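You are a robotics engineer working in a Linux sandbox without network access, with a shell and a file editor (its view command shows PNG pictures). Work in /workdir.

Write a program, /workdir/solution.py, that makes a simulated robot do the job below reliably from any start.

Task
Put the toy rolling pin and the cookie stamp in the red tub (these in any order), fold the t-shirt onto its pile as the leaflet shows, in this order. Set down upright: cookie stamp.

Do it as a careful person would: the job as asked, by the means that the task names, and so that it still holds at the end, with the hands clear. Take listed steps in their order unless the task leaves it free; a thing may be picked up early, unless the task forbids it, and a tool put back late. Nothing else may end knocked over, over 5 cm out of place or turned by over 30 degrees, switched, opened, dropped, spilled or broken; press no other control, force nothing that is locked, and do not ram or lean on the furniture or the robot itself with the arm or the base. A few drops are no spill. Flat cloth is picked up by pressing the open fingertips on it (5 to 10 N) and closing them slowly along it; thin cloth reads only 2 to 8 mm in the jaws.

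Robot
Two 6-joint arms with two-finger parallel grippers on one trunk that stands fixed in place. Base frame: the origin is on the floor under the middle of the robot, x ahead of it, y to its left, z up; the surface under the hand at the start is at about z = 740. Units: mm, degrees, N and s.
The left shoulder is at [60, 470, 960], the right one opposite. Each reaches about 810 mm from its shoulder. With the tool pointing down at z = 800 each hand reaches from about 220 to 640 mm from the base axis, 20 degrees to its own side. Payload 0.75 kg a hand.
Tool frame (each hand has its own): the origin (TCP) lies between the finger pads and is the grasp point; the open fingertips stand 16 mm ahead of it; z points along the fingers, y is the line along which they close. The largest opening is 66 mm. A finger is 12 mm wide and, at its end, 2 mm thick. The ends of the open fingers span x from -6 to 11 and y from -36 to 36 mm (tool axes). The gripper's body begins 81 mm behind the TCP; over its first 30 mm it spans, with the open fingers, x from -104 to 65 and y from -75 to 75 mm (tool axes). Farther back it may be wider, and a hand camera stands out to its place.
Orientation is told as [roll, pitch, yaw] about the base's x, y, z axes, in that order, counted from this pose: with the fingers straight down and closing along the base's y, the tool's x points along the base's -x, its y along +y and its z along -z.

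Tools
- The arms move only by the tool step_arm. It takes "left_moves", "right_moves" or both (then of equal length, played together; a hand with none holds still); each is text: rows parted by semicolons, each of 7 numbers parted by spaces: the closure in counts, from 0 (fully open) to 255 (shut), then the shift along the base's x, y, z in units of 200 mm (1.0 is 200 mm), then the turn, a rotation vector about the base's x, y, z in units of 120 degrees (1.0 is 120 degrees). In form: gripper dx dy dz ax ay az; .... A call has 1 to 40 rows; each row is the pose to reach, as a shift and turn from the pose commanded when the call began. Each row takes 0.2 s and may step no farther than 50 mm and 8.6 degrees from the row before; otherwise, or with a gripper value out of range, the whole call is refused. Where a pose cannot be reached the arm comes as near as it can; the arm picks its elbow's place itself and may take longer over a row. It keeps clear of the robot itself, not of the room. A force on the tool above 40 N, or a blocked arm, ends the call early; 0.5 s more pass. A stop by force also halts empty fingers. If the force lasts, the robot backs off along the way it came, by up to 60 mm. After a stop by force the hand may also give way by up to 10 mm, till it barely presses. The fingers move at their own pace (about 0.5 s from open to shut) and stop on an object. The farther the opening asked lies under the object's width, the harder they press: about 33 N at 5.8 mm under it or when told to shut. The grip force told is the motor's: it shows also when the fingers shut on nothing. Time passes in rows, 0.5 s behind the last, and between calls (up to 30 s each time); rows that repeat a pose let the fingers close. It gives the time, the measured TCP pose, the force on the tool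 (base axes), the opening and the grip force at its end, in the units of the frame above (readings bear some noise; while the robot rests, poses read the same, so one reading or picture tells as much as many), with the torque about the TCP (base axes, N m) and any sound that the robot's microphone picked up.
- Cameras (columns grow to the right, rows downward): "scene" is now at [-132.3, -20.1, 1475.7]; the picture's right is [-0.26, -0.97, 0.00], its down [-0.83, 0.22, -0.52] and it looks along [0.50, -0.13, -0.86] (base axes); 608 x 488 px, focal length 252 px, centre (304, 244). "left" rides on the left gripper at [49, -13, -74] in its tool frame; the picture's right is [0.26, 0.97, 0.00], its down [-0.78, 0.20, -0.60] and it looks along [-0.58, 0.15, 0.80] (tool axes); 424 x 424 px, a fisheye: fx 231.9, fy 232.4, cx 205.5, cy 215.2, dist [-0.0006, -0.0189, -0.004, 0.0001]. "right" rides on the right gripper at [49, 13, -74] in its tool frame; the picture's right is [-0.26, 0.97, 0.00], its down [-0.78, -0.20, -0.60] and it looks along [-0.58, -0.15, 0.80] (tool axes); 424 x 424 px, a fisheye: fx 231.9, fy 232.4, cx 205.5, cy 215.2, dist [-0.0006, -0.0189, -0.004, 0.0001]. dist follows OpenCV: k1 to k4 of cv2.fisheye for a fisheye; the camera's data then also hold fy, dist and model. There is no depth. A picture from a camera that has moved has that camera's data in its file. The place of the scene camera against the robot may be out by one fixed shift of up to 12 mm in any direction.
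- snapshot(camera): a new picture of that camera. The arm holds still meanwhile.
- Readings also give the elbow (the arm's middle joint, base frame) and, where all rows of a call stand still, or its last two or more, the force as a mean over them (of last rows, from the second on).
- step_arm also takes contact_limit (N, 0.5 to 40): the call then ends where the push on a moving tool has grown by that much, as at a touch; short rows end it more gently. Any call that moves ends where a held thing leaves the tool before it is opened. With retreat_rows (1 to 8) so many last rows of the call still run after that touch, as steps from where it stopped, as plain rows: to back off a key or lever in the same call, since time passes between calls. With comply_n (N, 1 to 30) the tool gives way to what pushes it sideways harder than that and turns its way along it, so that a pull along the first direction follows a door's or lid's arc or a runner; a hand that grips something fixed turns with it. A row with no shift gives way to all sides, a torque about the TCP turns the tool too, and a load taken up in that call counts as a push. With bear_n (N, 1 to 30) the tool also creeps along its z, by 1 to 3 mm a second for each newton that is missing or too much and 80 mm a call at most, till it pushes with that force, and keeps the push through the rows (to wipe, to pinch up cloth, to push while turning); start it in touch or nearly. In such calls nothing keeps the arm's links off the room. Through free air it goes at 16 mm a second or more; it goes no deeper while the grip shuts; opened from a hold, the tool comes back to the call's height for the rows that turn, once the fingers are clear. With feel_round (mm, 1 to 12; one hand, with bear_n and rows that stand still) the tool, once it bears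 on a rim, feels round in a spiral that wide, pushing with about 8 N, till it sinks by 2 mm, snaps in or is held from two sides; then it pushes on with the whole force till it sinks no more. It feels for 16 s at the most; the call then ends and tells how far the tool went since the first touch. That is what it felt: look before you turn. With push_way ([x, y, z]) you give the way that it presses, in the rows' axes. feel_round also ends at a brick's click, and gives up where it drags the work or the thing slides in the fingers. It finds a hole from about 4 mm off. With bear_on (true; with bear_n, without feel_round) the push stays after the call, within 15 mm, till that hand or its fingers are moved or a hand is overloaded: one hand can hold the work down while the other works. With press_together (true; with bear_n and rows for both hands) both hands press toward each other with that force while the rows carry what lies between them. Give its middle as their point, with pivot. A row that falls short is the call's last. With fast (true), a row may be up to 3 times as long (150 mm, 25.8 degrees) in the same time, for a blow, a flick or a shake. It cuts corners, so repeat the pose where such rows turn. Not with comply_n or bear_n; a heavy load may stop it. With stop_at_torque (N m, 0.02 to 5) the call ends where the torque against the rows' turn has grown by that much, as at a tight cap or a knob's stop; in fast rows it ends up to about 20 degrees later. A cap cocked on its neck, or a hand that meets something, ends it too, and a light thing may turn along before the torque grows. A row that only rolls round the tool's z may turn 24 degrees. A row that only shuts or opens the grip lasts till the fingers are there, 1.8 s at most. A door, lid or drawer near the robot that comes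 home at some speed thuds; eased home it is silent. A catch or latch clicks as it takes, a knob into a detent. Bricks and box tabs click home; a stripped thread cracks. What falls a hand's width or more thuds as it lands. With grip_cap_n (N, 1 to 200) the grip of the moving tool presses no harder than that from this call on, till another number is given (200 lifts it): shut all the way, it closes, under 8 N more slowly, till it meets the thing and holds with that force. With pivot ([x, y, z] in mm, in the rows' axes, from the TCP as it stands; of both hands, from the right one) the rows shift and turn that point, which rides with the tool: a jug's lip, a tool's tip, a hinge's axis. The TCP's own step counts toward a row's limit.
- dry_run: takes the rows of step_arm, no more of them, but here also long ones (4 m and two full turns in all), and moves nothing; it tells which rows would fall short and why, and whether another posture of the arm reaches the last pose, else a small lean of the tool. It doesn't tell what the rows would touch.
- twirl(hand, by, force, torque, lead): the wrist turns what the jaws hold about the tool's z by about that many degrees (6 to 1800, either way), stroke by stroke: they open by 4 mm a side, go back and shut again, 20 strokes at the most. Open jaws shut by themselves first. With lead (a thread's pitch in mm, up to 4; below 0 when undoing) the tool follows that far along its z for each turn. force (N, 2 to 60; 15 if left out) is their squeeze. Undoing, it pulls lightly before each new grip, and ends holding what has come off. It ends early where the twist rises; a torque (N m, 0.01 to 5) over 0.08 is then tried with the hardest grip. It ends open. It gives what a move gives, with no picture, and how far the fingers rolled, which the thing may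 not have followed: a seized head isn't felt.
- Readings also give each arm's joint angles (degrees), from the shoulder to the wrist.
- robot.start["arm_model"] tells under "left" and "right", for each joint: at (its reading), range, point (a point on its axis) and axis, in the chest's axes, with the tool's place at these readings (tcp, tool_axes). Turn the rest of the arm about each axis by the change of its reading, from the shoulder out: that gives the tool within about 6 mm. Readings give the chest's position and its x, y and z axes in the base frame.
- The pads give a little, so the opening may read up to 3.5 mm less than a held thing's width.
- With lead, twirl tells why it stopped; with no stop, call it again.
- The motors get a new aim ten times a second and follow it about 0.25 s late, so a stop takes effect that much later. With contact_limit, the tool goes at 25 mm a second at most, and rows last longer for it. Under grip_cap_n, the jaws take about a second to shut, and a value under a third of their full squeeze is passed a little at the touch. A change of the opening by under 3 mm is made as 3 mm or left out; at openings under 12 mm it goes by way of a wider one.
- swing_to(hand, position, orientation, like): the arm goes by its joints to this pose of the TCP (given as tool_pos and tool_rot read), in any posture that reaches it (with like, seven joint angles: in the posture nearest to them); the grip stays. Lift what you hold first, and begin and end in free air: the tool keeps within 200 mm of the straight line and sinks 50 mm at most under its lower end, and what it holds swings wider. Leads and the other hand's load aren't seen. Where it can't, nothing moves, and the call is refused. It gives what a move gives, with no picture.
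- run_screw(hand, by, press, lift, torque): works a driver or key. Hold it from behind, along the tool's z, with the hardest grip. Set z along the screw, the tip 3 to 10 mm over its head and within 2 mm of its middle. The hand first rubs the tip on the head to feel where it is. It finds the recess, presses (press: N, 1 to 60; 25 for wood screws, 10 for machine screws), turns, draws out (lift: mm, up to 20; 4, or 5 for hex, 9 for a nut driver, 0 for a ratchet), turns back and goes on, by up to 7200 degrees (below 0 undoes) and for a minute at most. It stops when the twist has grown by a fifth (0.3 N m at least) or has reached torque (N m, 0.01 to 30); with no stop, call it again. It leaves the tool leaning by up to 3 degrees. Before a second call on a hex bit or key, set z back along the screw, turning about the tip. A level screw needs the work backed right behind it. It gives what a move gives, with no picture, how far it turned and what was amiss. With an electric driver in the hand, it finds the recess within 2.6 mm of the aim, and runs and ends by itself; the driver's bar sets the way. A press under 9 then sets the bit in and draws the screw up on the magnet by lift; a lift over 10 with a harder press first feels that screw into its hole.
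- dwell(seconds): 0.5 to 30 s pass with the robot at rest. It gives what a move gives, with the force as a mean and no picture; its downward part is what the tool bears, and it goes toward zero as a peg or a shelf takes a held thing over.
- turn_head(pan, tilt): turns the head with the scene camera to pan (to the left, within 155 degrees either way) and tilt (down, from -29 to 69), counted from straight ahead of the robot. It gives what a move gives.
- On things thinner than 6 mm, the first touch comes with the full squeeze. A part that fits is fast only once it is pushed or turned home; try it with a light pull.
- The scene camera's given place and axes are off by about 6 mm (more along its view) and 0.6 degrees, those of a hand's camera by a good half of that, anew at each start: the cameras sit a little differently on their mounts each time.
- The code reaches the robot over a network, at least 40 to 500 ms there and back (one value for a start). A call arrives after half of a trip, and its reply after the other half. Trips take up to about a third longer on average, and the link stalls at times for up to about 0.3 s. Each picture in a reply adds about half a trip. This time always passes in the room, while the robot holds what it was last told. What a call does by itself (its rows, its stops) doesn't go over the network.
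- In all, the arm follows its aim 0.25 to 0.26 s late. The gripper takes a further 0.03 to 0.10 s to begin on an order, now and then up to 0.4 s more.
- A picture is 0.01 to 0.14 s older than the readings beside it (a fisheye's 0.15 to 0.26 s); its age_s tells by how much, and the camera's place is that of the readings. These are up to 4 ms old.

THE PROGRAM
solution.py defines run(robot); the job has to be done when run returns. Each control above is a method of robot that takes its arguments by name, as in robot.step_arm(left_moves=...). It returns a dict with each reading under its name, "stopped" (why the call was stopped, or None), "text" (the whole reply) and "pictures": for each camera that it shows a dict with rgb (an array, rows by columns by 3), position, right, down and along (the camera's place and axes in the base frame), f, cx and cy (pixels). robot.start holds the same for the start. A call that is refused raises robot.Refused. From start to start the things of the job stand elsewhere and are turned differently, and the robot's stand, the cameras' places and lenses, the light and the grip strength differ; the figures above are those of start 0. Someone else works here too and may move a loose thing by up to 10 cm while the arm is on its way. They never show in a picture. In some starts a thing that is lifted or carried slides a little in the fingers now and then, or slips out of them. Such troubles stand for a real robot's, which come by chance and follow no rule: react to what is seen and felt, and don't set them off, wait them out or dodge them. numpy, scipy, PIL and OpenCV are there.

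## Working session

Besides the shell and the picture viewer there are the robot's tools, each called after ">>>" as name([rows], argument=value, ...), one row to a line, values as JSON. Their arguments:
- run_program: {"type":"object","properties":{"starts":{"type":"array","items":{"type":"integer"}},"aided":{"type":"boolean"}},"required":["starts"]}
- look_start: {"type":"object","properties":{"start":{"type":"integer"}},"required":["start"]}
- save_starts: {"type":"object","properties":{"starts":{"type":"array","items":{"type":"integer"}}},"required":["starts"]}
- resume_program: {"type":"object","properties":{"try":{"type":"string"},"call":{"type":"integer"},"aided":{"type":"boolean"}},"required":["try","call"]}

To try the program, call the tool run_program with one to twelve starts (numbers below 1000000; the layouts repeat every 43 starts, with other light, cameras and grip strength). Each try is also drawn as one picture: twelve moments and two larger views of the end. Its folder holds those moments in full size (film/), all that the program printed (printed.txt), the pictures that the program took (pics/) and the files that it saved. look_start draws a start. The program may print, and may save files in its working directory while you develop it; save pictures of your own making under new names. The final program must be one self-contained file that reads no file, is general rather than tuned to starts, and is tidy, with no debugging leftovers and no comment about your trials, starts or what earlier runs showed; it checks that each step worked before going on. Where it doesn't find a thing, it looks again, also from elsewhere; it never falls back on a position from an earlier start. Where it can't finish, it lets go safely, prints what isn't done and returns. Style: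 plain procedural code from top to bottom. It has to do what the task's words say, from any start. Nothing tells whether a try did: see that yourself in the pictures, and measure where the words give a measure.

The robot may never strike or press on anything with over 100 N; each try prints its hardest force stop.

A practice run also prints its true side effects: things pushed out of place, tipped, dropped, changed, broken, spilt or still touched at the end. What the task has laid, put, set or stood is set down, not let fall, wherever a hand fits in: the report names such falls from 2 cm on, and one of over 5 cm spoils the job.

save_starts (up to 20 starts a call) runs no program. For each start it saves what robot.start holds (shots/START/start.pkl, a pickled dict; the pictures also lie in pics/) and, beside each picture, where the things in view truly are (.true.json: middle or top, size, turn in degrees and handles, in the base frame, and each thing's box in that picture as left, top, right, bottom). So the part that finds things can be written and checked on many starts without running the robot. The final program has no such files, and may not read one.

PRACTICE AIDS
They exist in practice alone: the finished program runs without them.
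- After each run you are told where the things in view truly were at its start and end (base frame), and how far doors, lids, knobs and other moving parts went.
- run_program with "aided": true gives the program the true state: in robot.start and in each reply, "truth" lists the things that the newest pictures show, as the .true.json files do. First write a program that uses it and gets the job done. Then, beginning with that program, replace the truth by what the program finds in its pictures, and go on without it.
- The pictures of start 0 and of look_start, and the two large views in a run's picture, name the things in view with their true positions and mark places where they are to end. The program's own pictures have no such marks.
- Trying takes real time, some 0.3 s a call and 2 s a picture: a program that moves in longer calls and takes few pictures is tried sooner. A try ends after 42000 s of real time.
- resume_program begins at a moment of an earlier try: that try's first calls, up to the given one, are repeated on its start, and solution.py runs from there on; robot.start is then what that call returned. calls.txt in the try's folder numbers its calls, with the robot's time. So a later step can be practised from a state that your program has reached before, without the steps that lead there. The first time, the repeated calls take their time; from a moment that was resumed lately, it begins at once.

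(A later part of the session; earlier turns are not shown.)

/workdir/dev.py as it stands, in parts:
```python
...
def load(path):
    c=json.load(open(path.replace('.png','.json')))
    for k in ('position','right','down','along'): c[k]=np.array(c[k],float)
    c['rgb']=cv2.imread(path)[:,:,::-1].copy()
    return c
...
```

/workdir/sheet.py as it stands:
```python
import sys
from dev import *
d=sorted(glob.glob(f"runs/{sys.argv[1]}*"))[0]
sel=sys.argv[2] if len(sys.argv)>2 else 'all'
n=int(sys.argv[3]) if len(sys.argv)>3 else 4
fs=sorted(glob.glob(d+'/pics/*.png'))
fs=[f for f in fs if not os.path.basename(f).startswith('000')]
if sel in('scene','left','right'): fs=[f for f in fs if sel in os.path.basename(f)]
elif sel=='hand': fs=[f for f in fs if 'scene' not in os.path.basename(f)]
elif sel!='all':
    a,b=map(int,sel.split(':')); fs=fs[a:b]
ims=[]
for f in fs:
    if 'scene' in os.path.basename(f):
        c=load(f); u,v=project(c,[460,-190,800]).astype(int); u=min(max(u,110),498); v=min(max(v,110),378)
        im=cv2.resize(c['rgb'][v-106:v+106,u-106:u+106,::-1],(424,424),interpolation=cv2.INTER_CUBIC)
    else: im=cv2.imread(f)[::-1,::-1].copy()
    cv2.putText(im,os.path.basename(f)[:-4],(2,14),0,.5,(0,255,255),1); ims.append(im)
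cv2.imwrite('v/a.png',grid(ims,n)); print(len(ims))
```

View /workdir/v/b.png

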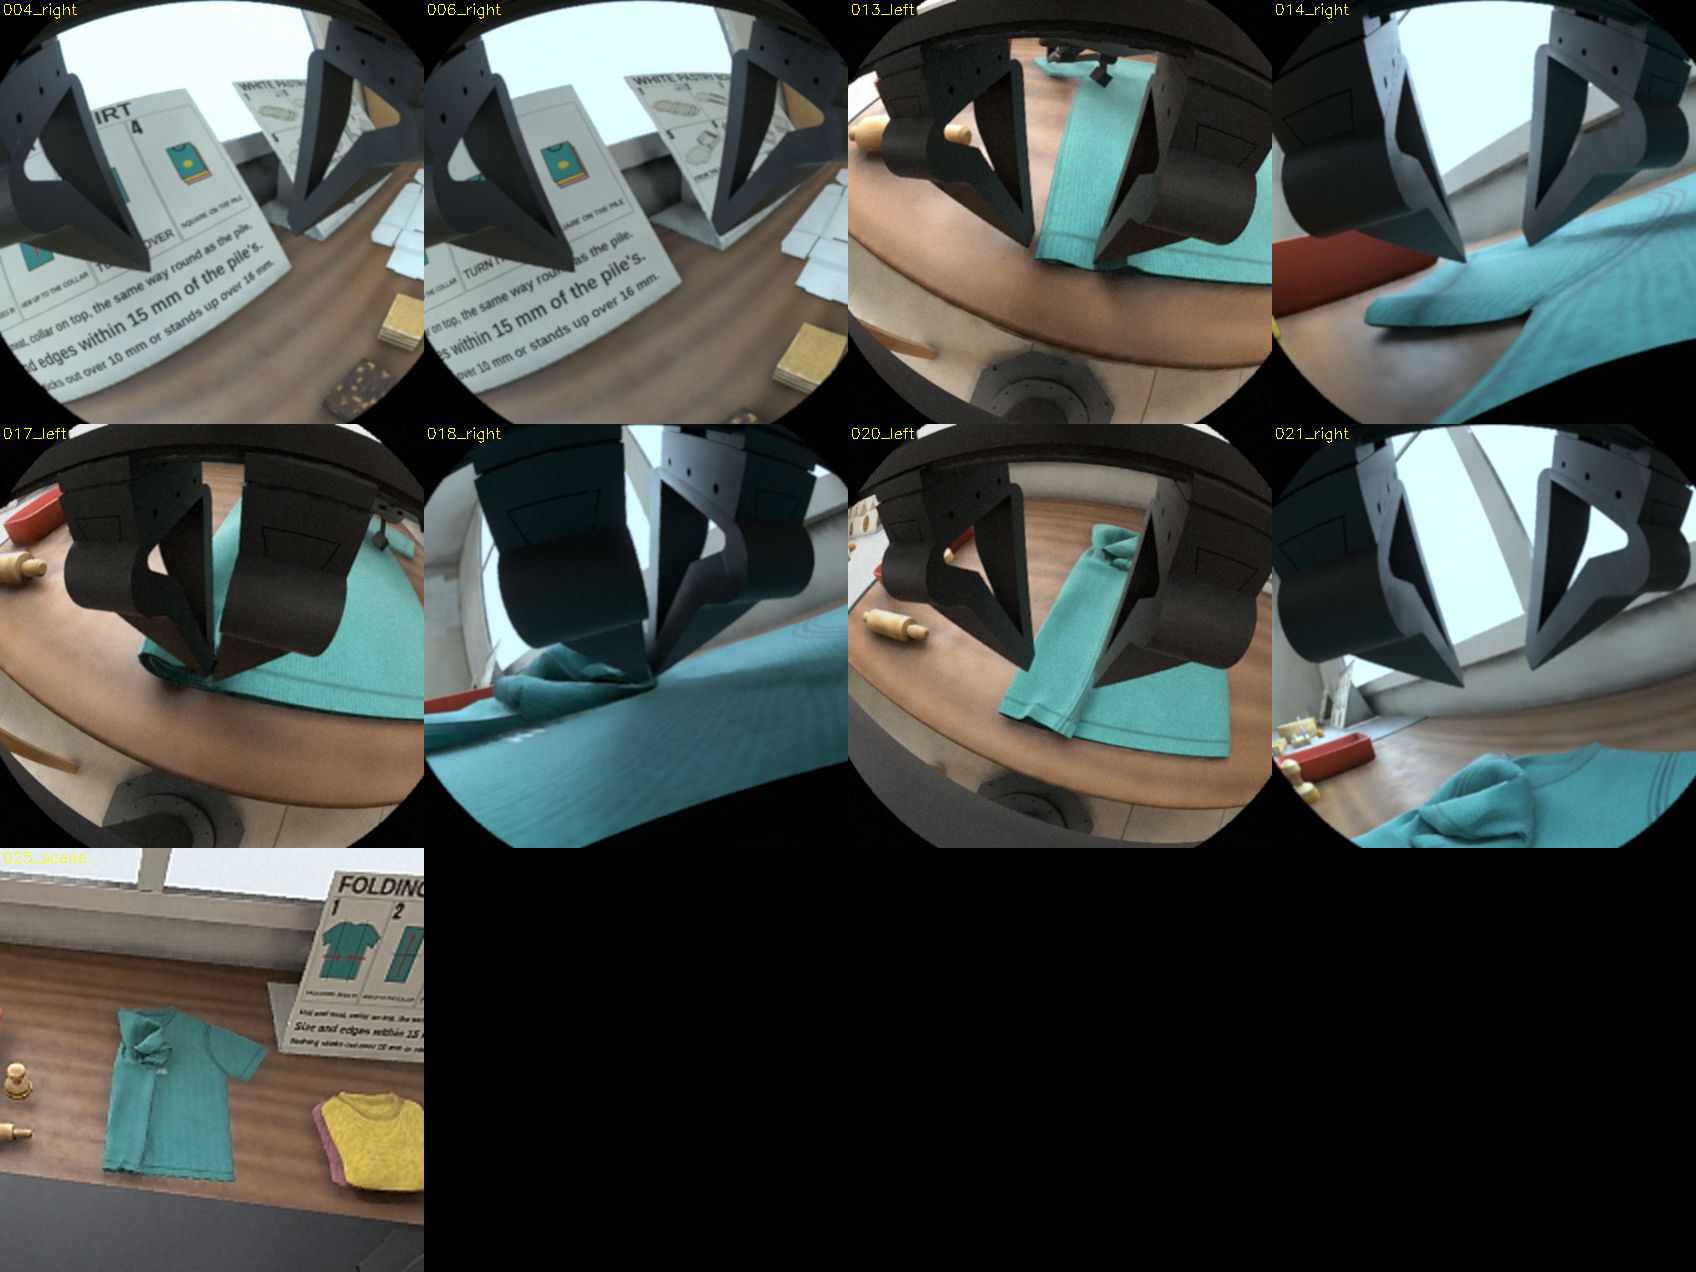

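View /workdir/v/a.png

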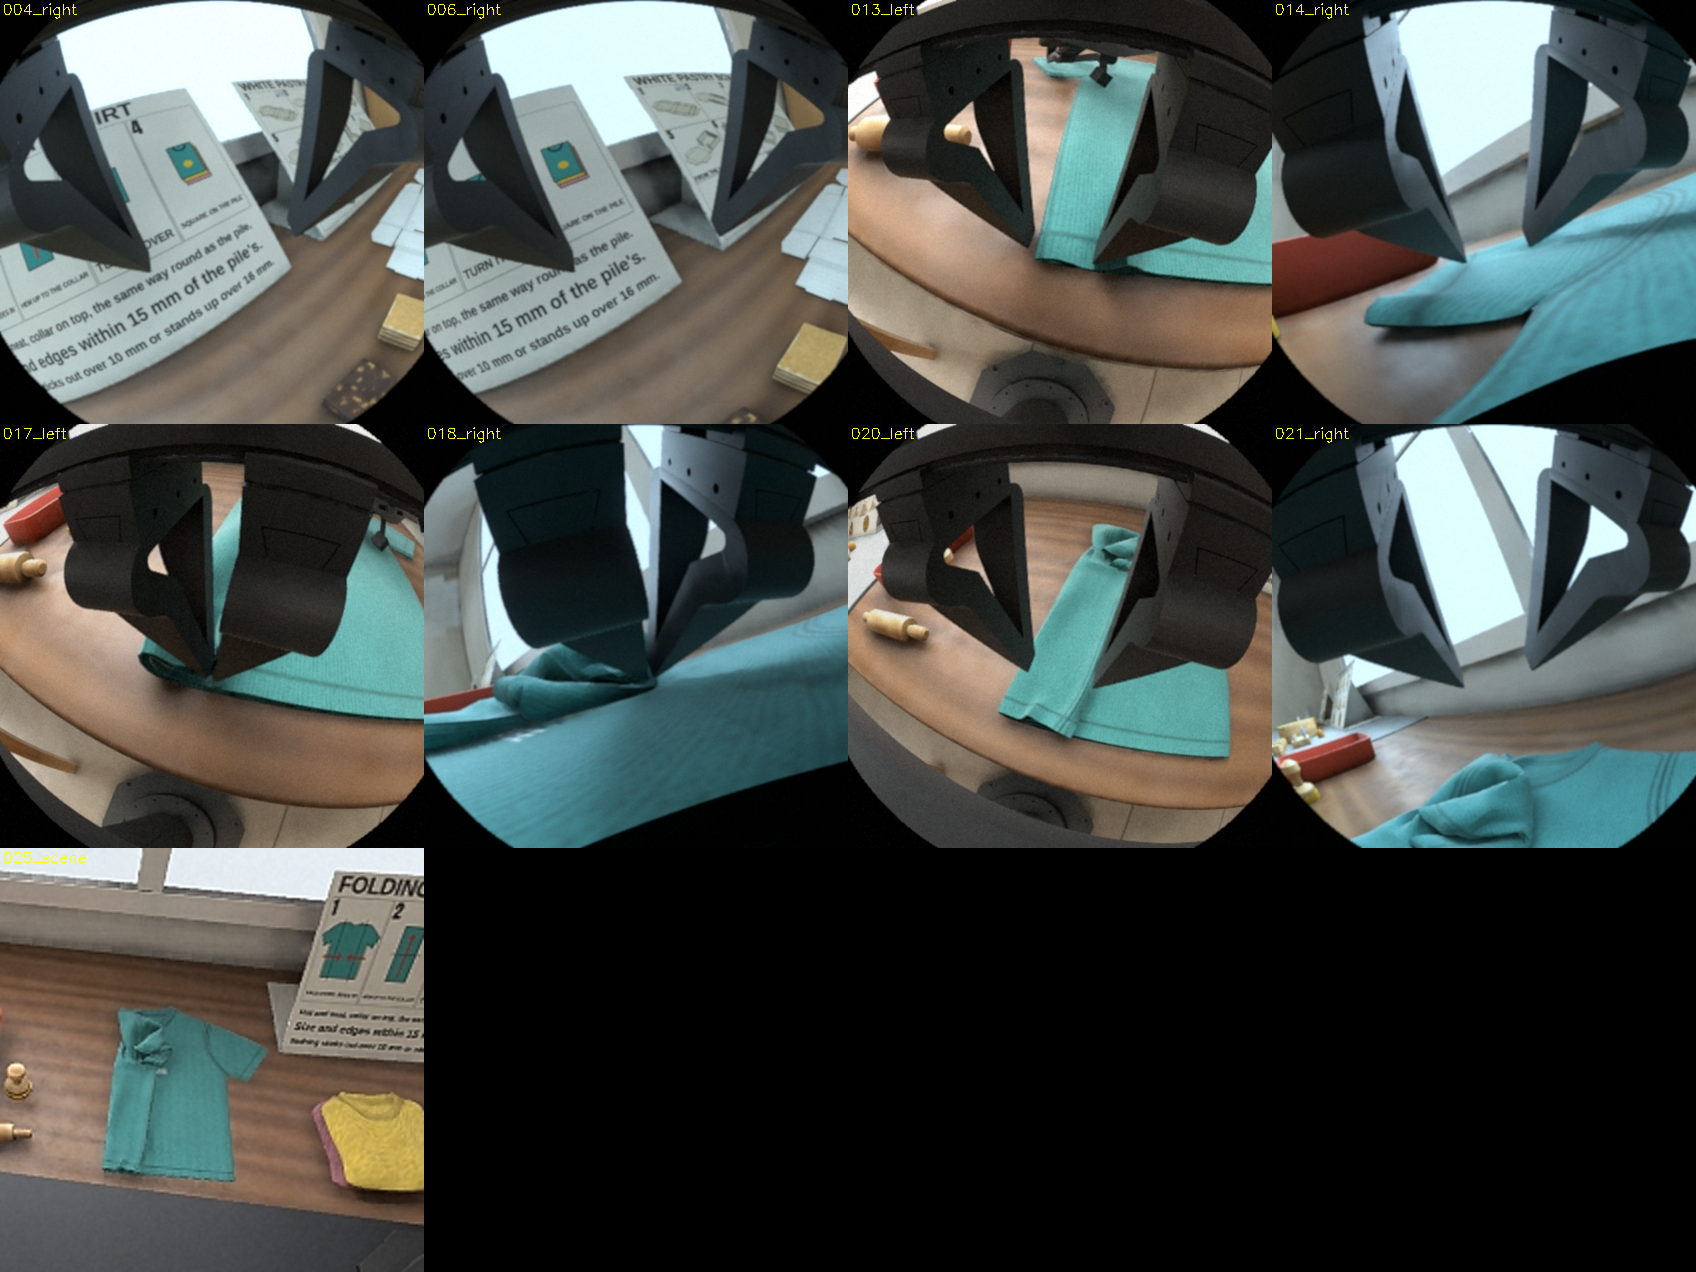

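```bash
cd /workdir; sed -i 's|^d=sorted.*|d="runs/"+sys.argv[1]|' sheet.py; python3 sheet.py 006_start1 0:8 4; grep truth runs/006_start1/printed.txt | sed -n '4p;8p' | cut -c1-400
```

```text
8
   truth  {'centre': [456.0, -75.0, 746.0], 'corners': [[249.0, 31.0, 742.0], [267.0, -205.0, 753.0], [653.0, -146.0, 745.0], [545.0, 129.0, 741.0]], 'top_z': 786.0, 'own_corners': [[249.0, 31.0, 742.0], [264.0, -185.0, 748.0], [499.0, -86.0, 760.0], [545.0, 129.0, 741.0]], 'lies_open': 0.76, 'neck': [637.0, -97.0, 742.0]}
   truth  {'centre': [456.0, -75.0, 746.0], 'corners': [[249.0, 31.0, 742.0], [267.0, -205.0, 753.0], [653.0, -146.0, 745.0], [545.0, 129.0, 741.0]], 'top_z': 786.0, 'own_corners': [[249.0, 31.0, 742.0], [264.0, -185.0, 748.0], [499.0, -86.0, 760.0], [545.0, 129.0, 741.0]], 'lies_open': 0.76, 'neck': [637.0, -97.0, 742.0]}
```

View /workdir/v/a.png

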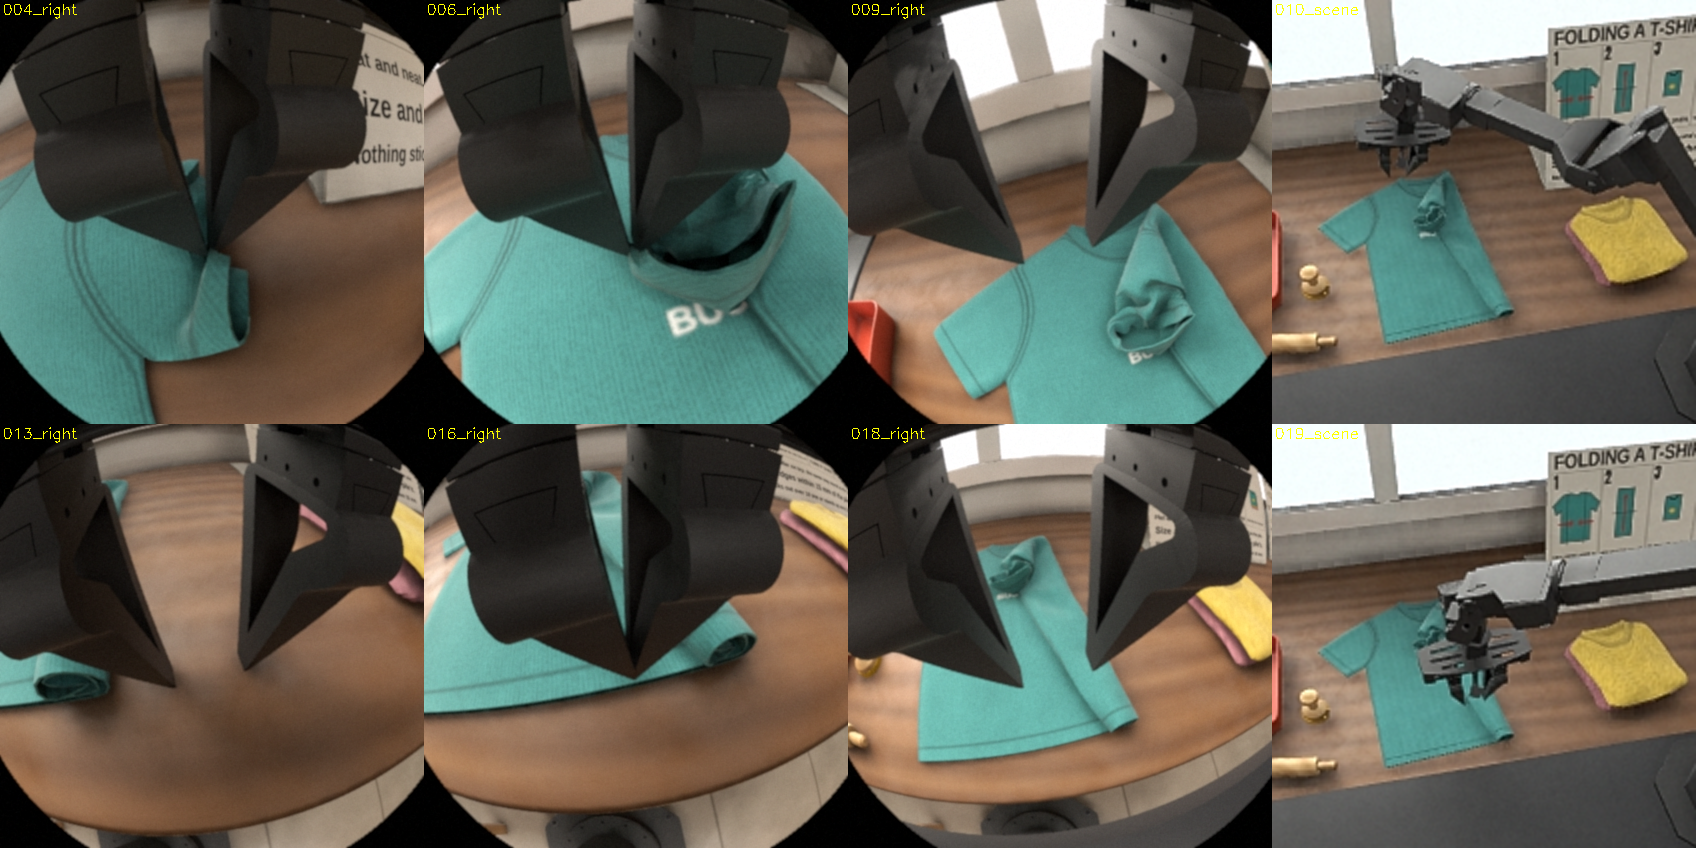

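```bash
cd /workdir; cat > lib.py <<'E'
import numpy as np, cv2, time, json
from scipy.spatial.transform import Rotation as Rot
R0=np.diag([-1.,1,-1])
SH={'left':np.array([60.,470,960]),'right':np.array([60.,-470,960])}
S={}
UP=np.array([0,0,1.])
def L(*a):
    with open('log.txt','a') as f: print(*a,file=f)
def rot(rpy): return Rot.from_euler('xyz',rpy,degrees=True).as_matrix()@R0
def rv(v): return Rot.from_rotvec(v,degrees=True).as_matrix()
def A(*x): return np.array(x,float)
def ori(yaw=0,tilt=0,az=0):
    a=np.radians(az)
    return rv(A(np.sin(a),-np.cos(a),0)*tilt)@rv([0,0,yaw])@R0
def cnt(w): return int(np.clip(round(255*(1-w/66)),0,255))
def init(robot):
    S['robot']=robot; r=robot.start; S['r']=r; S['t0']=time.time(); S['T']={}; S['n']=0
    S['cmd']={h:[np.array(r[h+'_tool_pos']),rot(r[h+'_tool_rot']),r[h+'_gripper_width'] if r[h+'_gripper_width']>12 else 0] for h in SH}
    for t in r.get('truth',[]): S['T'][t['name']]=t
    S['id']=START.get(tuple(S['T']['toy rolling pin']['centre'][:2])) if 'toy rolling pin' in S['T'] else None
def pos(h): return np.array(S['r'][h+'_tool_pos'])
def mat(h): return rot(S['r'][h+'_tool_rot'])
def width(h): return S['r'][h+'_gripper_width']
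def force(h): return np.array(S['r'][h+'_wrist_force'])
def sync(h): S['cmd'][h][0]=pos(h); S['cmd'][h][1]=mat(h)
def log(tag,hs):
    r=S['r']; S['n']+=1
    for h in hs:
        L(f"#{S['n']} {r['time_s']:5.1f} [{time.time()-S['t0']:.0f}] {tag} {h[0]} cmd {np.round(S['cmd'][h][0]).astype(int).tolist()} at {np.round(r[h+'_tool_pos']).astype(int).tolist()} F {np.round(r[h+'_wrist_force']).astype(int).tolist()} w {r[h+'_gripper_width']} g {r[h+'_grip_force']:.0f} q {np.round(r[h+'_joint angles']).astype(int).tolist()}", r['stopped'] or '')
    for l in r['text'].split('\n'):
        if not any(l.startswith(k) for k in ('time_s','left_','right_','chest','head','right joints','left joints','stopped','stops so')): L('     >',l)
def play(rows,tag='',**kw):
    n=len(next(iter(rows.values())))
    for i in range(0,n,40):
        args={}
        for h,rr in rows.items():
            p0,Ra,_=S['cmd'][h]
            args[h+'_moves']=';'.join('%d %s'%(cnt(w),' '.join('%.5f'%x for x in np.r_[(p-p0)/200,Rot.from_matrix(R@Ra.T).as_rotvec(degrees=True)/120])) for p,R,w in rr[i:i+40])
        r=S['robot'].step_arm(**args,**kw); S['r']=r
        for h,rr in rows.items(): S['cmd'][h]=list(rr[i:i+40][-1])
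        log(tag,rows)
        bad=r['stopped'] or 'out of reach' in r['text']
        for h in rows:
            if bad or 'bear_n' in kw: sync(h)
        if bad: break
    return r
def fill(h,way,prev):
    p,R,w=(list(way)+[None,None])[:3]
    return [prev[0] if p is None else np.array(p,float),prev[1] if R is None else R,prev[2] if w is None else w]
def path(ways,step=35,turn=8,tag='',hold=0,**kw):
    rows={h:[] for h in ways}; cur={h:S['cmd'][h] for h in ways}
    for k in range(len(next(iter(ways.values())))):
        nx={h:fill(h,ways[h][k],cur[h]) for h in ways}
        v={h:Rot.from_matrix(nx[h][1]@cur[h][1].T).as_rotvec(degrees=True) for h in ways}
        n=int(np.ceil(max(max(np.linalg.norm(nx[h][0]-cur[h][0])/step,np.linalg.norm(v[h])/turn,1) for h in ways)))
        for h in ways:
            for i in range(1,n+1):
                t=i/n; rows[h].append((cur[h][0]+t*(nx[h][0]-cur[h][0]),rv(v[h]*t)@cur[h][1],cur[h][2]+t*(nx[h][2]-cur[h][2])))
        cur=nx
    for h in ways: rows[h]+=[rows[h][-1]]*hold
    return play(rows,tag,**kw)
def go(h,p=None,R=None,w=None,**kw): return path({h:[(p,R,w)]},**kw)
def cp(h): return S['cmd'][h][0].copy()
def settle(h,p,n=2,tol=2):
    for _ in range(n):
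        e=np.array(p)-pos(h)
        if np.linalg.norm(e)<tol: break
        go(h,cp(h)+e,tag='settle')
def snap(c='scene',tag=''):
    r=S['robot'].snapshot(camera=c); S['n']+=1
    for t in r.get('truth',[]):
        S['T'][t['name']]=t
        if 'teal' in t['name'] and c=='scene': L('   truth',tag,str({k:v for k,v in t.items() if k not in('box','name')}).replace('.0','').replace(' ',''))
    return r['pictures'][c]
def truth(name): return S['T'][name]
def unit(a): a=np.radians(a); return A(np.cos(a),np.sin(a),0)
def head(v): return np.degrees(np.arctan2(v[1],v[0]))
def polar(h,p):
    d=np.array(p)[:2]-SH[h][:2]; return np.hypot(*d),head(d)
def wrap(a,m=360): return (a+m/2)%m-m/2
def slack(h,tip,R):
    "how far the wrist is inside the arm's reach"
    w=np.array(tip)-216*R[:,2]-SH[h]; r=np.hypot(w[0],w[1]); z=w[2]
    if z>92: return 604-np.hypot(r,z)
    return 300-np.hypot(max(r-302,0),z-46)
def lean(h,tip,yaw,az=None,tmin=0,tmax=65,margin=14):
    az=polar(h,tip)[1] if az is None else az
    ts=np.arange(tmin,tmax+.1,1.); sl=np.array([slack(h,tip,ori(yaw,t,az)) for t in ts])
    ok=np.nonzero(sl>=margin)[0]
    return ori(yaw,ts[ok[0]] if len(ok) else ts[np.argmax(sl-.25*ts)],az)
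def tcp_for(tip,R): return np.array(tip)-16*R[:,2]
def hold_pose(h,tip,yaw,tmin=0,tmax=65):
    R=lean(h,tip,yaw,tmin=tmin,tmax=tmax); return (tcp_for(tip,R),R)
def pinch_ori(h,tip,yaw):
    az=polar(h,tip)[1]; d=yaw if abs(wrap(yaw-az))<90 else yaw+180
    return lean(h,np.array(tip)-10*UP,yaw,d,tmax=42,margin=10)
def pinch(spec,w=30,depth=8,z=742,press=9,look=True):
    "spec: {hand:(xy,yaw)}"
    R={h:pinch_ori(h,A(*s[0][:2],z),s[1]) for h,s in spec.items()}
    P={h:tcp_for(A(*s[0][:2],z+max(-11*R[h][2,0],6*R[h][2,0])),R[h]) for h,s in spec.items()}
    path({h:[(P[h]+A(0,0,70),R[h],w),(P[h]+A(0,0,10),None,w)] for h in spec},tag='over')
    for h in spec:
        e=P[h]-pos(h); e[2]=0
        P[h]=P[h]+e*.7
    path({h:[(P[h]-A(0,0,depth),None,w)] for h in spec},step=7,tag='down')
    if look:
        for h in spec: snap(h)
    ex={h:np.clip((press-force(h)[2])/.7,-3,12) for h in spec}
    path({h:[(cp(h)-UP*ex[h],None,w)]+[(None,None,w*k) for k in(.75,.5,.25,0,0)] for h in spec},step=12,tag='pinch')
def let_go(away,w=24,up=110):
    path({h:[(None,None,w),(None,None,w),(cp(h)+away[h]*12+UP*12,None,w),(cp(h)+away[h]*20+UP*45,None,w)] for h in away},tag='let go',step=20)
    path({h:[(cp(h)+UP*up-unit(polar(h,cp(h))[1])*60,None,w)] for h in away},tag='up')
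def shirt_frame():
    c=np.array(truth('teal t-shirt')['own_corners']); o=(c[0]+c[1])/2; v=c[0]-c[1]; v[2]=0; v/=np.linalg.norm(v); u=A(v[1],-v[0],0); o[2]=742
    return o,u,v
def park(*hs):
    path({h:[([300,330 if h=='left' else -560,1000],ori(-30 if h=='left' else 0))] for h in hs},tag='park',step=48)
def toys():
    h='left'; T=np.array(truth('red tub')['centre']); T[2]=0
    s=np.array(truth('cookie stamp')['centre']); s[2]=790
    def RR(p): az=polar(h,p)[1]; return ori(az,22,az)
    go(h,s+UP*90,RR(s),56,step=48); go(h,s); settle(h,s,1); snap(h); go(h,w=0,hold=3,tag='grip')
    d=T+A(-66,-20,794)
    path({h:[(s+UP*80,),(d+UP*80,RR(d)),(d+UP*8,)]}); settle(h,d+UP*8,1); go(h,cp(h)-UP*14,step=5); go(h,w=45,hold=2); go(h,cp(h)+UP*100)
    t=truth('toy rolling pin'); p=np.array(t['centre']); yaw=wrap(t['yaw']+90,180)-90
    p[2]=760
    go(h,p+UP*120,ori(yaw,15,yaw),56,step=48); go(h,p+UP*8); settle(h,p,1); snap(h); go(h,w=0,hold=3,tag='grip')
    d=T+A(8,22,765)
    path({h:[(p+UP*110,),(d+UP*110,ori(0,15,0)),(d+UP*45,)]}); settle(h,d+UP*45,1); go(h,cp(h)-UP*48,step=10); go(h,w=40,hold=2); go(h,cp(h)+UP*130); snap(h)
E
cat > mk.sh <<'E'
#!/bin/bash
cd /workdir
python3 - > solution.py <<'P'
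import json
d={}
for s in range(30):
    for c in('scene','left','right'):
        for t in json.load(open(f'shots/{s}/pics/000_{c}.true.json'))['things']:
            if t['name']=='toy rolling pin': d[tuple(t['centre'][:2])]=s
print('START=',d)
P
cat lib.py "$@" >> solution.py
python3 -m py_compile solution.py
E
cat > e3.py <<'E'
def run(robot):
    init(robot); T=np.array(truth('red tub')['centre']); T[2]=742
    o,u,v=shirt_frame(); toys()
    V=S['id']
    a0=head(u)
    tip=o+297*u+220*v; hl=o+14*u+146*v
    pull=np.clip((polar('left',tip)[0]-670)*1.25,0,85)
    go('left',[400,250,900],ori(-40))
    pinch({'right':(hl,a0)})
    hl=hl-u*pull+UP*15
    path({'right':[hold_pose('right',hl,a0)]},step=20,tag='pull'); snap()
    c=np.array(truth('teal t-shirt')['own_corners']); tip=c[3]-10*u-10*v
    yl=polar('left',tip)[1]
    pinch({'left':(tip,yl)})
    th=120; C=T+A(-41,-173,0); U=unit(th); W=unit(th-90)
    def pose(c,a,z,zr=None,dr=0):
        "c: ground point under the left hand, a: shirt's axis, z: height of the left hand"
        l=A(c[0],c[1],742+z); r=l-280*unit(a)+unit(a-90)*dr; r[2]=742+(z-75 if zr is None else zr)
        return {'left':hold_pose('left',l,yl+a-a0,tmin=min(z/8,40)),'right':hold_pose('right',r,a,tmin=0)}
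    def run_(Ls,tag,step=28):
        Wp=[pose(*l) for l in Ls]; path({h:[w[h] for w in Wp] for h in SH},step=step,tag=tag); snap()
    run_([(tip-10*v,a0,40,25,70),(tip-70*v-20*u,a0,150,80,20),(tip-130*v-50*u,a0+10,300),(tip-170*v-90*u,a0+25,420)],'lift')
    s0=C-230*W-U*10
    m=tip-170*v-90*u
    run_([((2*m+s0)/3,a0+55,475),((m+2*s0)/3,a0+85,475),(s0-30*W,th,470)],'turn')
    F=C-U*10+90*W
    run_([(s0-10*W,th,440),(s0+60*W,th,400),(s0+150*W,th,325),(s0+250*W,th,225),(F+25*W,th,130,55)],'lay')
    run_([(F-50*W,th,95,45,25),(F-122*W,th,16,14,72)],'fold',20)
    snap('left');snap('right')
    let_go({h:-W for h in SH})
    park('left','right'); snap()
    c=np.array(truth('teal t-shirt')['own_corners']); nk=np.array(truth('teal t-shirt')['neck'])
    # second side
    hr=c[1]; tp=c[2]; ang=head(tp-hr)-14.6; U=unit(ang); W=unit(ang-90); L('axis',ang)
    a={'left':tp-10*U+10*W,'right':hr+14*U+4*W}
    yl=polar('left',a['left'])[1]; yr=ang if abs(wrap(ang-polar('right',a['right'])[1]))<90 else ang-180
    pinch({'left':(a['left'],yl),'right':(a['right'],yr)})
    d={'left':128,'right':54}; dy=wrap(ang-yl,180)*2
    Wp=[]
    for t,zz in((.12,.25),(.5,.72),(1,.92),(1.5,.62),(1.95,.1)):
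        Wp.append({h:hold_pose(h,A(*(a[h]+W*d[h]*t)[:2],746+d[h]*zz),yl+dy*t/2 if h=='left' else yr,tmax=50) for h in a})
    path({h:[w[h] for w in Wp] for h in a},step=20,tag='fold2'); snap('left');snap('right')
    let_go({h:W for h in SH})
    park('left','right'); snap()
    c=np.array(truth('teal t-shirt')['own_corners']); nk=np.array(truth('teal t-shirt')['neck']); hm=(c[0]+c[1])/2
    ang=head(nk-hm); U=unit(ang); W=unit(ang-90); h='right'
    mid=(nk+hm)/2
    go(h,A(*(mid-unit(polar(h,mid)[1])*110)[:2],940),ori(polar(h,mid)[1]),66); snap(h)
    # hem up
    if V in(3,0,2):
        y=ang-90; a=hm+U*4; pinch({h:(a,y)})
    else:
        y=ang-180; a=hm+U*14; pinch({h:(a,y)},w=66)
    D=np.linalg.norm((nk-a)[:2])/2
    path({h:[hold_pose(h,A(*(a+U*D*t)[:2],748+D*zz),y,tmax=50) for t,zz in((.1,.2),(.5,.68),(1,.9))]},step=22,tag='hem'); snap()
    path({h:[hold_pose(h,A(*(a+U*D*t)[:2],748+D*zz),y,tmax=50) for t,zz in((1.5,.6),(1.97,.1))]},step=22,tag='hem'); snap(h); snap()
    let_go({h:U},w=30 if V in(3,0,2) else 50)
    mid=nk-100*U
    go(h,A(*(mid-unit(polar(h,mid)[1])*110)[:2],920),ori(polar(h,mid)[1]),66); snap(h)
    park(h); snap()
E
./mk.sh e3.py
```

```text
(no output)
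```

>>> run_program(starts=[3,5,0,4,2,6], aided=true)

```text
start 3: the program ran to its end; ended at 129 s after 75 calls; force stops 0; side effects: none; picture: runs/007_start3/film.png
truly, at the start (base frame, mm): toy rolling pin middle [371.0, 156.0, 756.0], turned 79.0 degrees; kid tub top [555.0, 160.0, 744.0], turned -90.0 degrees; cookie stamp middle [440.0, -7.0, 771.0], turned -114.0 degrees; teal t-shirt middle [555.0, -190.0, 742.0], its own corners (two of the hem, then the upper outer ends) [[337.0, -57.0, 742.0], [364.0, -357.0, 743.0], [676.0, -410.0, 743.0], [636.0, 49.0, 743.0]], the middle of its top edge [734.0, -174.0, 742.0], 100% lying open; red tub middle [555.0, 160.0, 762.0], turned -90.0 degrees
truly, at the end (base frame, mm): toy rolling pin middle [564.0, 190.0, 760.0], turned -178.0 degrees; kid tub top [553.0, 175.0, 744.0], turned -90.0 degrees; cookie stamp middle [490.0, 153.0, 775.0], turned -100.0 degrees; teal t-shirt middle [469.0, -43.0, 758.0], its own corners (two of the hem, then the upper outer ends) [[404.0, 16.0, 746.0], [355.0, 22.0, 747.0], [410.0, -122.0, 741.0], [470.0, -10.0, 748.0]], the middle of its top edge [505.0, 11.0, 742.0], 29% lying open; folded yellow t-shirt middle [469.0, -518.0, 770.0], turned -108.0 degrees; folded pink t-shirt middle [472.0, -515.0, 750.0], turned -111.0 degrees; jam tart middle [415.0, -765.0, 750.0], turned -90.0 degrees; hexagon cake middle [395.0, 560.0, 758.0], turned -90.0 degrees; chocolate brownie middle [505.0, -765.0, 751.0], turned -95.0 degrees; red tub middle [553.0, 175.0, 762.0], turned -90.0 degrees; honey bun middle [415.0, -850.0, 752.0], turned -90.0 degrees; hexagon cake middle [395.0, 650.0, 758.0], turned -90.0 degrees; cake square middle [505.0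, -850.0, 752.0], turned -86.0 degrees

start 5: the program ran to its end; ended at 151 s after 75 calls; force stops 1, the hardest at 50 N; side effects: none; picture: runs/007_start5/film.png
truly, at the start (base frame, mm): toy rolling pin middle [355.0, 86.0, 756.0], turned -82.0 degrees; kid tub top [555.0, 160.0, 744.0], turned -90.0 degrees; cookie stamp middle [492.0, 11.0, 771.0], turned -60.0 degrees; teal t-shirt middle [555.0, -189.0, 742.0], its own corners (two of the hem, then the upper outer ends) [[337.0, -57.0, 742.0], [364.0, -357.0, 743.0], [676.0, -410.0, 743.0], [635.0, 49.0, 743.0]], the middle of its top edge [734.0, -174.0, 742.0], 100% lying open; red tub middle [555.0, 160.0, 762.0], turned -90.0 degrees
truly, at the end (base frame, mm): toy rolling pin middle [566.0, 192.0, 760.0], turned -1.0 degrees; cookie stamp middle [494.0, 157.0, 775.0], turned -49.0 degrees; teal t-shirt middle [564.0, -95.0, 750.0], its own corners (two of the hem, then the upper outer ends) [[670.0, -258.0, 747.0], [633.0, -289.0, 748.0], [548.0, -39.0, 769.0], [485.0, -15.0, 760.0]], the middle of its top edge [469.0, 50.0, 742.0], 44% lying open; folded yellow t-shirt middle [491.0, -555.0, 770.0], turned -83.0 degrees; folded pink t-shirt middle [497.0, -546.0, 750.0], turned -85.0 degrees; jam tart middle [415.0, -765.0, 750.0], turned -90.0 degrees; hexagon cake middle [395.0, 560.0, 758.0], turned -90.0 degrees; chocolate brownie middle [505.0, -765.0, 751.0], turned -95.0 degrees; honey bun middle [415.0, -850.0, 752.0], turned -90.0 degrees; red tub middle [555.0, 177.0, 762.0], turned -90.0 degrees; cake square middle [505.0, -850.0, 752.0], turned -86.0 degrees; hexagon cake middle [395.0, 650.0, 758.0], turned -90.0 degrees; birthday candle middle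 [524.0, 620.0, 775.0], turned -90.0 degrees

start 0: the program ran to its end; ended at 121 s after 75 calls; force stops 1, the hardest at 51 N; side effects: none; picture: runs/007_start0/film.png
truly, at the start (base frame, mm): toy rolling pin middle [337.0, 117.0, 756.0], turned -70.0 degrees; kid tub top [505.0, 110.0, 744.0], turned -90.0 degrees; cookie stamp middle [446.0, -34.0, 771.0], turned -109.0 degrees; teal t-shirt middle [505.0, -239.0, 742.0], its own corners (two of the hem, then the upper outer ends) [[287.0, -107.0, 742.0], [314.0, -407.0, 743.0], [626.0, -460.0, 743.0], [586.0, -1.0, 743.0]], the middle of its top edge [684.0, -224.0, 742.0], 100% lying open; red tub middle [505.0, 110.0, 762.0], turned -90.0 degrees; hexagon cake middle [345.0, 510.0, 758.0], turned -90.0 degrees
truly, at the end (base frame, mm): toy rolling pin middle [518.0, 141.0, 760.0], turned 0.0 degrees; kid tub top [505.0, 125.0, 744.0], turned -90.0 degrees; cookie stamp middle [441.0, 104.0, 775.0], turned -102.0 degrees; teal t-shirt middle [429.0, -100.0, 759.0], its own corners (two of the hem, then the upper outer ends) [[355.0, -73.0, 741.0], [398.0, -198.0, 748.0], [517.0, -140.0, 741.0], [391.0, -25.0, 755.0]], the middle of its top edge [435.0, -55.0, 742.0], 27% lying open; folded yellow t-shirt middle [425.0, -575.0, 770.0], turned -74.0 degrees; folded pink t-shirt middle [429.0, -565.0, 750.0], turned -77.0 degrees; hexagon cake middle [345.0, 510.0, 758.0], turned -90.0 degrees; jam tart middle [365.0, -815.0, 750.0], turned -90.0 degrees; hexagon cake middle [345.0, 600.0, 758.0], turned -90.0 degrees; birthday candle middle [474.0, 570.0, 775.0], turned -90.0 degrees; red tub middle [505.0, 125.0, 762.0], turned -90.0 degrees; chocolate brownie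 middle [455.0, -815.0, 751.0], turned -95.0 degrees; birthday candle middle [474.0, 620.0, 775.0], turned -90.0 degrees; low wooden block middle [450.0, 620.0, 753.0], turned -90.0 degrees; honey bun middle [365.0, -900.0, 752.0], turned -90.0 degrees

start 4: the program ran to its end; ended at 135 s after 75 calls; force stops 0; side effects: none; picture: runs/007_start4/film.png
truly, at the start (base frame, mm): toy rolling pin middle [311.0, 80.0, 756.0], turned -94.0 degrees; kid tub top [505.0, 110.0, 744.0], turned -90.0 degrees; cookie stamp middle [308.0, -57.0, 771.0], turned -105.0 degrees; teal t-shirt middle [505.0, -240.0, 742.0], its own corners (two of the hem, then the upper outer ends) [[287.0, -107.0, 742.0], [314.0, -407.0, 743.0], [626.0, -460.0, 743.0], [586.0, -1.0, 743.0]], the middle of its top edge [684.0, -224.0, 742.0], 100% lying open; red tub middle [505.0, 110.0, 762.0], turned -90.0 degrees; folded yellow t-shirt middle [398.0, -610.0, 770.0], turned -95.0 degrees; folded pink t-shirt middle [403.0, -606.0, 750.0], turned -98.0 degrees
truly, at the end (base frame, mm): toy rolling pin middle [152.0, 92.0, 62.0], turned -67.0 degrees; kid tub top [503.0, 119.0, 744.0], turned -87.0 degrees; cookie stamp middle [443.0, 92.0, 775.0], turned -83.0 degrees; teal t-shirt middle [464.0, -90.0, 752.0], its own corners (two of the hem, then the upper outer ends) [[434.0, -80.0, 771.0], [428.0, -21.0, 783.0], [347.0, -216.0, 741.0], [424.0, -73.0, 745.0]], the middle of its top edge [425.0, -9.0, 742.0], 35% lying open; folded yellow t-shirt middle [398.0, -610.0, 770.0], turned -95.0 degrees; folded pink t-shirt middle [403.0, -606.0, 750.0], turned -98.0 degrees; hexagon cake middle [345.0, 510.0, 758.0], turned -90.0 degrees; jam tart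 middle [365.0, -815.0, 750.0], turned -90.0 degrees; chocolate brownie middle [455.0, -815.0, 751.0], turned -95.0 degrees; red tub middle [503.0, 119.0, 762.0], turned -87.0 degrees; t-shirt leaflet middle [649.0, -698.0, 873.0], turned -91.0 degrees; honey bun middle [365.0, -900.0, 752.0], turned -90.0 degrees; low wooden block middle [450.0, 620.0, 753.0], turned -90.0 degrees; cake square middle [455.0, -900.0, 752.0], turned -86.0 degrees

start 2: the program ran to its end; ended at 111 s after 75 calls; force stops 3, the hardest at 48 N; side effects: none; picture: runs/007_start2/film.png
truly, at the start (base frame, mm): toy rolling pin middle [322.0, 210.0, 756.0], turned -102.0 degrees; kid tub top [505.0, 210.0, 744.0], turned -90.0 degrees; cookie stamp middle [468.0, 77.0, 771.0], turned -90.0 degrees; teal t-shirt middle [505.0, -140.0, 742.0], its own corners (two of the hem, then the upper outer ends) [[287.0, -7.0, 742.0], [314.0, -307.0, 743.0], [626.0, -360.0, 743.0], [586.0, 99.0, 743.0]], the middle of its top edge [684.0, -124.0, 742.0], 100% lying open; red tub middle [505.0, 210.0, 762.0], turned -90.0 degrees
truly, at the end (base frame, mm): toy rolling pin middle [510.0, 232.0, 760.0], turned -2.0 degrees; kid tub top [499.0, 216.0, 744.0], turned -92.0 degrees; cookie stamp middle [432.0, 195.0, 775.0], turned -85.0 degrees; teal t-shirt middle [377.0, 3.0, 756.0], its own corners (two of the hem, then the upper outer ends) [[318.0, -16.0, 751.0], [268.0, 20.0, 742.0], [310.0, -64.0, 741.0], [445.0, 35.0, 756.0]], the middle of its top edge [372.0, 95.0, 742.0], 34% lying open; folded yellow t-shirt middle [426.0, -462.0, 770.0], turned -85.0 degrees; folded pink t-shirt middle [431.0, -455.0, 750.0], turned -87.0 degrees; jam tart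 middle [365.0, -715.0, 750.0], turned -90.0 degrees; chocolate brownie middle [455.0, -715.0, 751.0], turned -95.0 degrees; red tub middle [499.0, 216.0, 762.0], turned -92.0 degrees; honey bun middle [365.0, -800.0, 752.0], turned -90.0 degrees; cake square middle [455.0, -800.0, 752.0], turned -86.0 degrees; hexagon cake middle [345.0, 610.0, 758.0], turned -90.0 degrees; t-shirt leaflet middle [686.0, -630.0, 873.0], turned -95.0 degrees

start 6: the program ran to its end; ended at 120 s after 75 calls; force stops 3, the hardest at 46 N; side effects: none; picture: runs/007_start6/film.png
truly, at the start (base frame, mm): toy rolling pin middle [342.0, 103.0, 756.0], turned -90.0 degrees; kid tub top [505.0, 210.0, 744.0], turned -90.0 degrees; cookie stamp middle [452.0, 52.0, 771.0], turned -78.0 degrees; teal t-shirt middle [505.0, -140.0, 742.0], its own corners (two of the hem, then the upper outer ends) [[287.0, -7.0, 742.0], [314.0, -307.0, 743.0], [626.0, -360.0, 743.0], [586.0, 99.0, 743.0]], the middle of its top edge [684.0, -124.0, 742.0], 100% lying open; red tub middle [505.0, 210.0, 762.0], turned -90.0 degrees; folded yellow t-shirt middle [431.0, -462.0, 770.0], turned -110.0 degrees; folded pink t-shirt middle [434.0, -460.0, 750.0], turned -112.0 degrees
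truly, at the end (base frame, mm): toy rolling pin middle [511.0, 235.0, 760.0], turned -1.0 degrees; kid tub top [502.0, 223.0, 744.0], turned -90.0 degrees; cookie stamp middle [436.0, 201.0, 775.0], turned -68.0 degrees; teal t-shirt middle [421.0, 49.0, 763.0], its own corners (two of the hem, then the upper outer ends) [[427.0, 52.0, 775.0], [311.0, -18.0, 748.0], [390.0, 40.0, 760.0], [438.0, 47.0, 752.0]], the middle of its top edge [410.0, 86.0, 741.0], 22% lying open; folded yellow t-shirt middle [431.0, -462.0, 770.0], turned -110.0 degrees; jam tart middle [365.0, -715.0, 750.0], turned -90.0 degrees; folded pink t-shirt middle [434.0, -460.0, 750.0], turned -112.0 degrees; chocolate brownie middle [455.0, -715.0, 751.0], turned -95.0 degrees; red tub middle [502.0, 223.0, 762.0], turned -90.0 degrees; honey bun middle [365.0, -800.0, 752.0], turned -90.0 degrees; cake square middle [455.0, -800.0, 752.0], turned -86.0 degrees; hexagon cake middle [345.0, 610.0, 758.0], turned -90.0 degrees; t-shirt leaflet middle [706.0, -658.0, 873.0], turned -93.0 degrees; white pastry box inner wall middle [440.0, -902.0, 741.0], turned to 0.0 degrees (shut 90.0, open 0.0)
truly, parts that move: white pastry box inner wall turns from 90 (shut) to 0 (open) degrees: 0 at the start, 0 to 0 on the way, 0 at the end
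```

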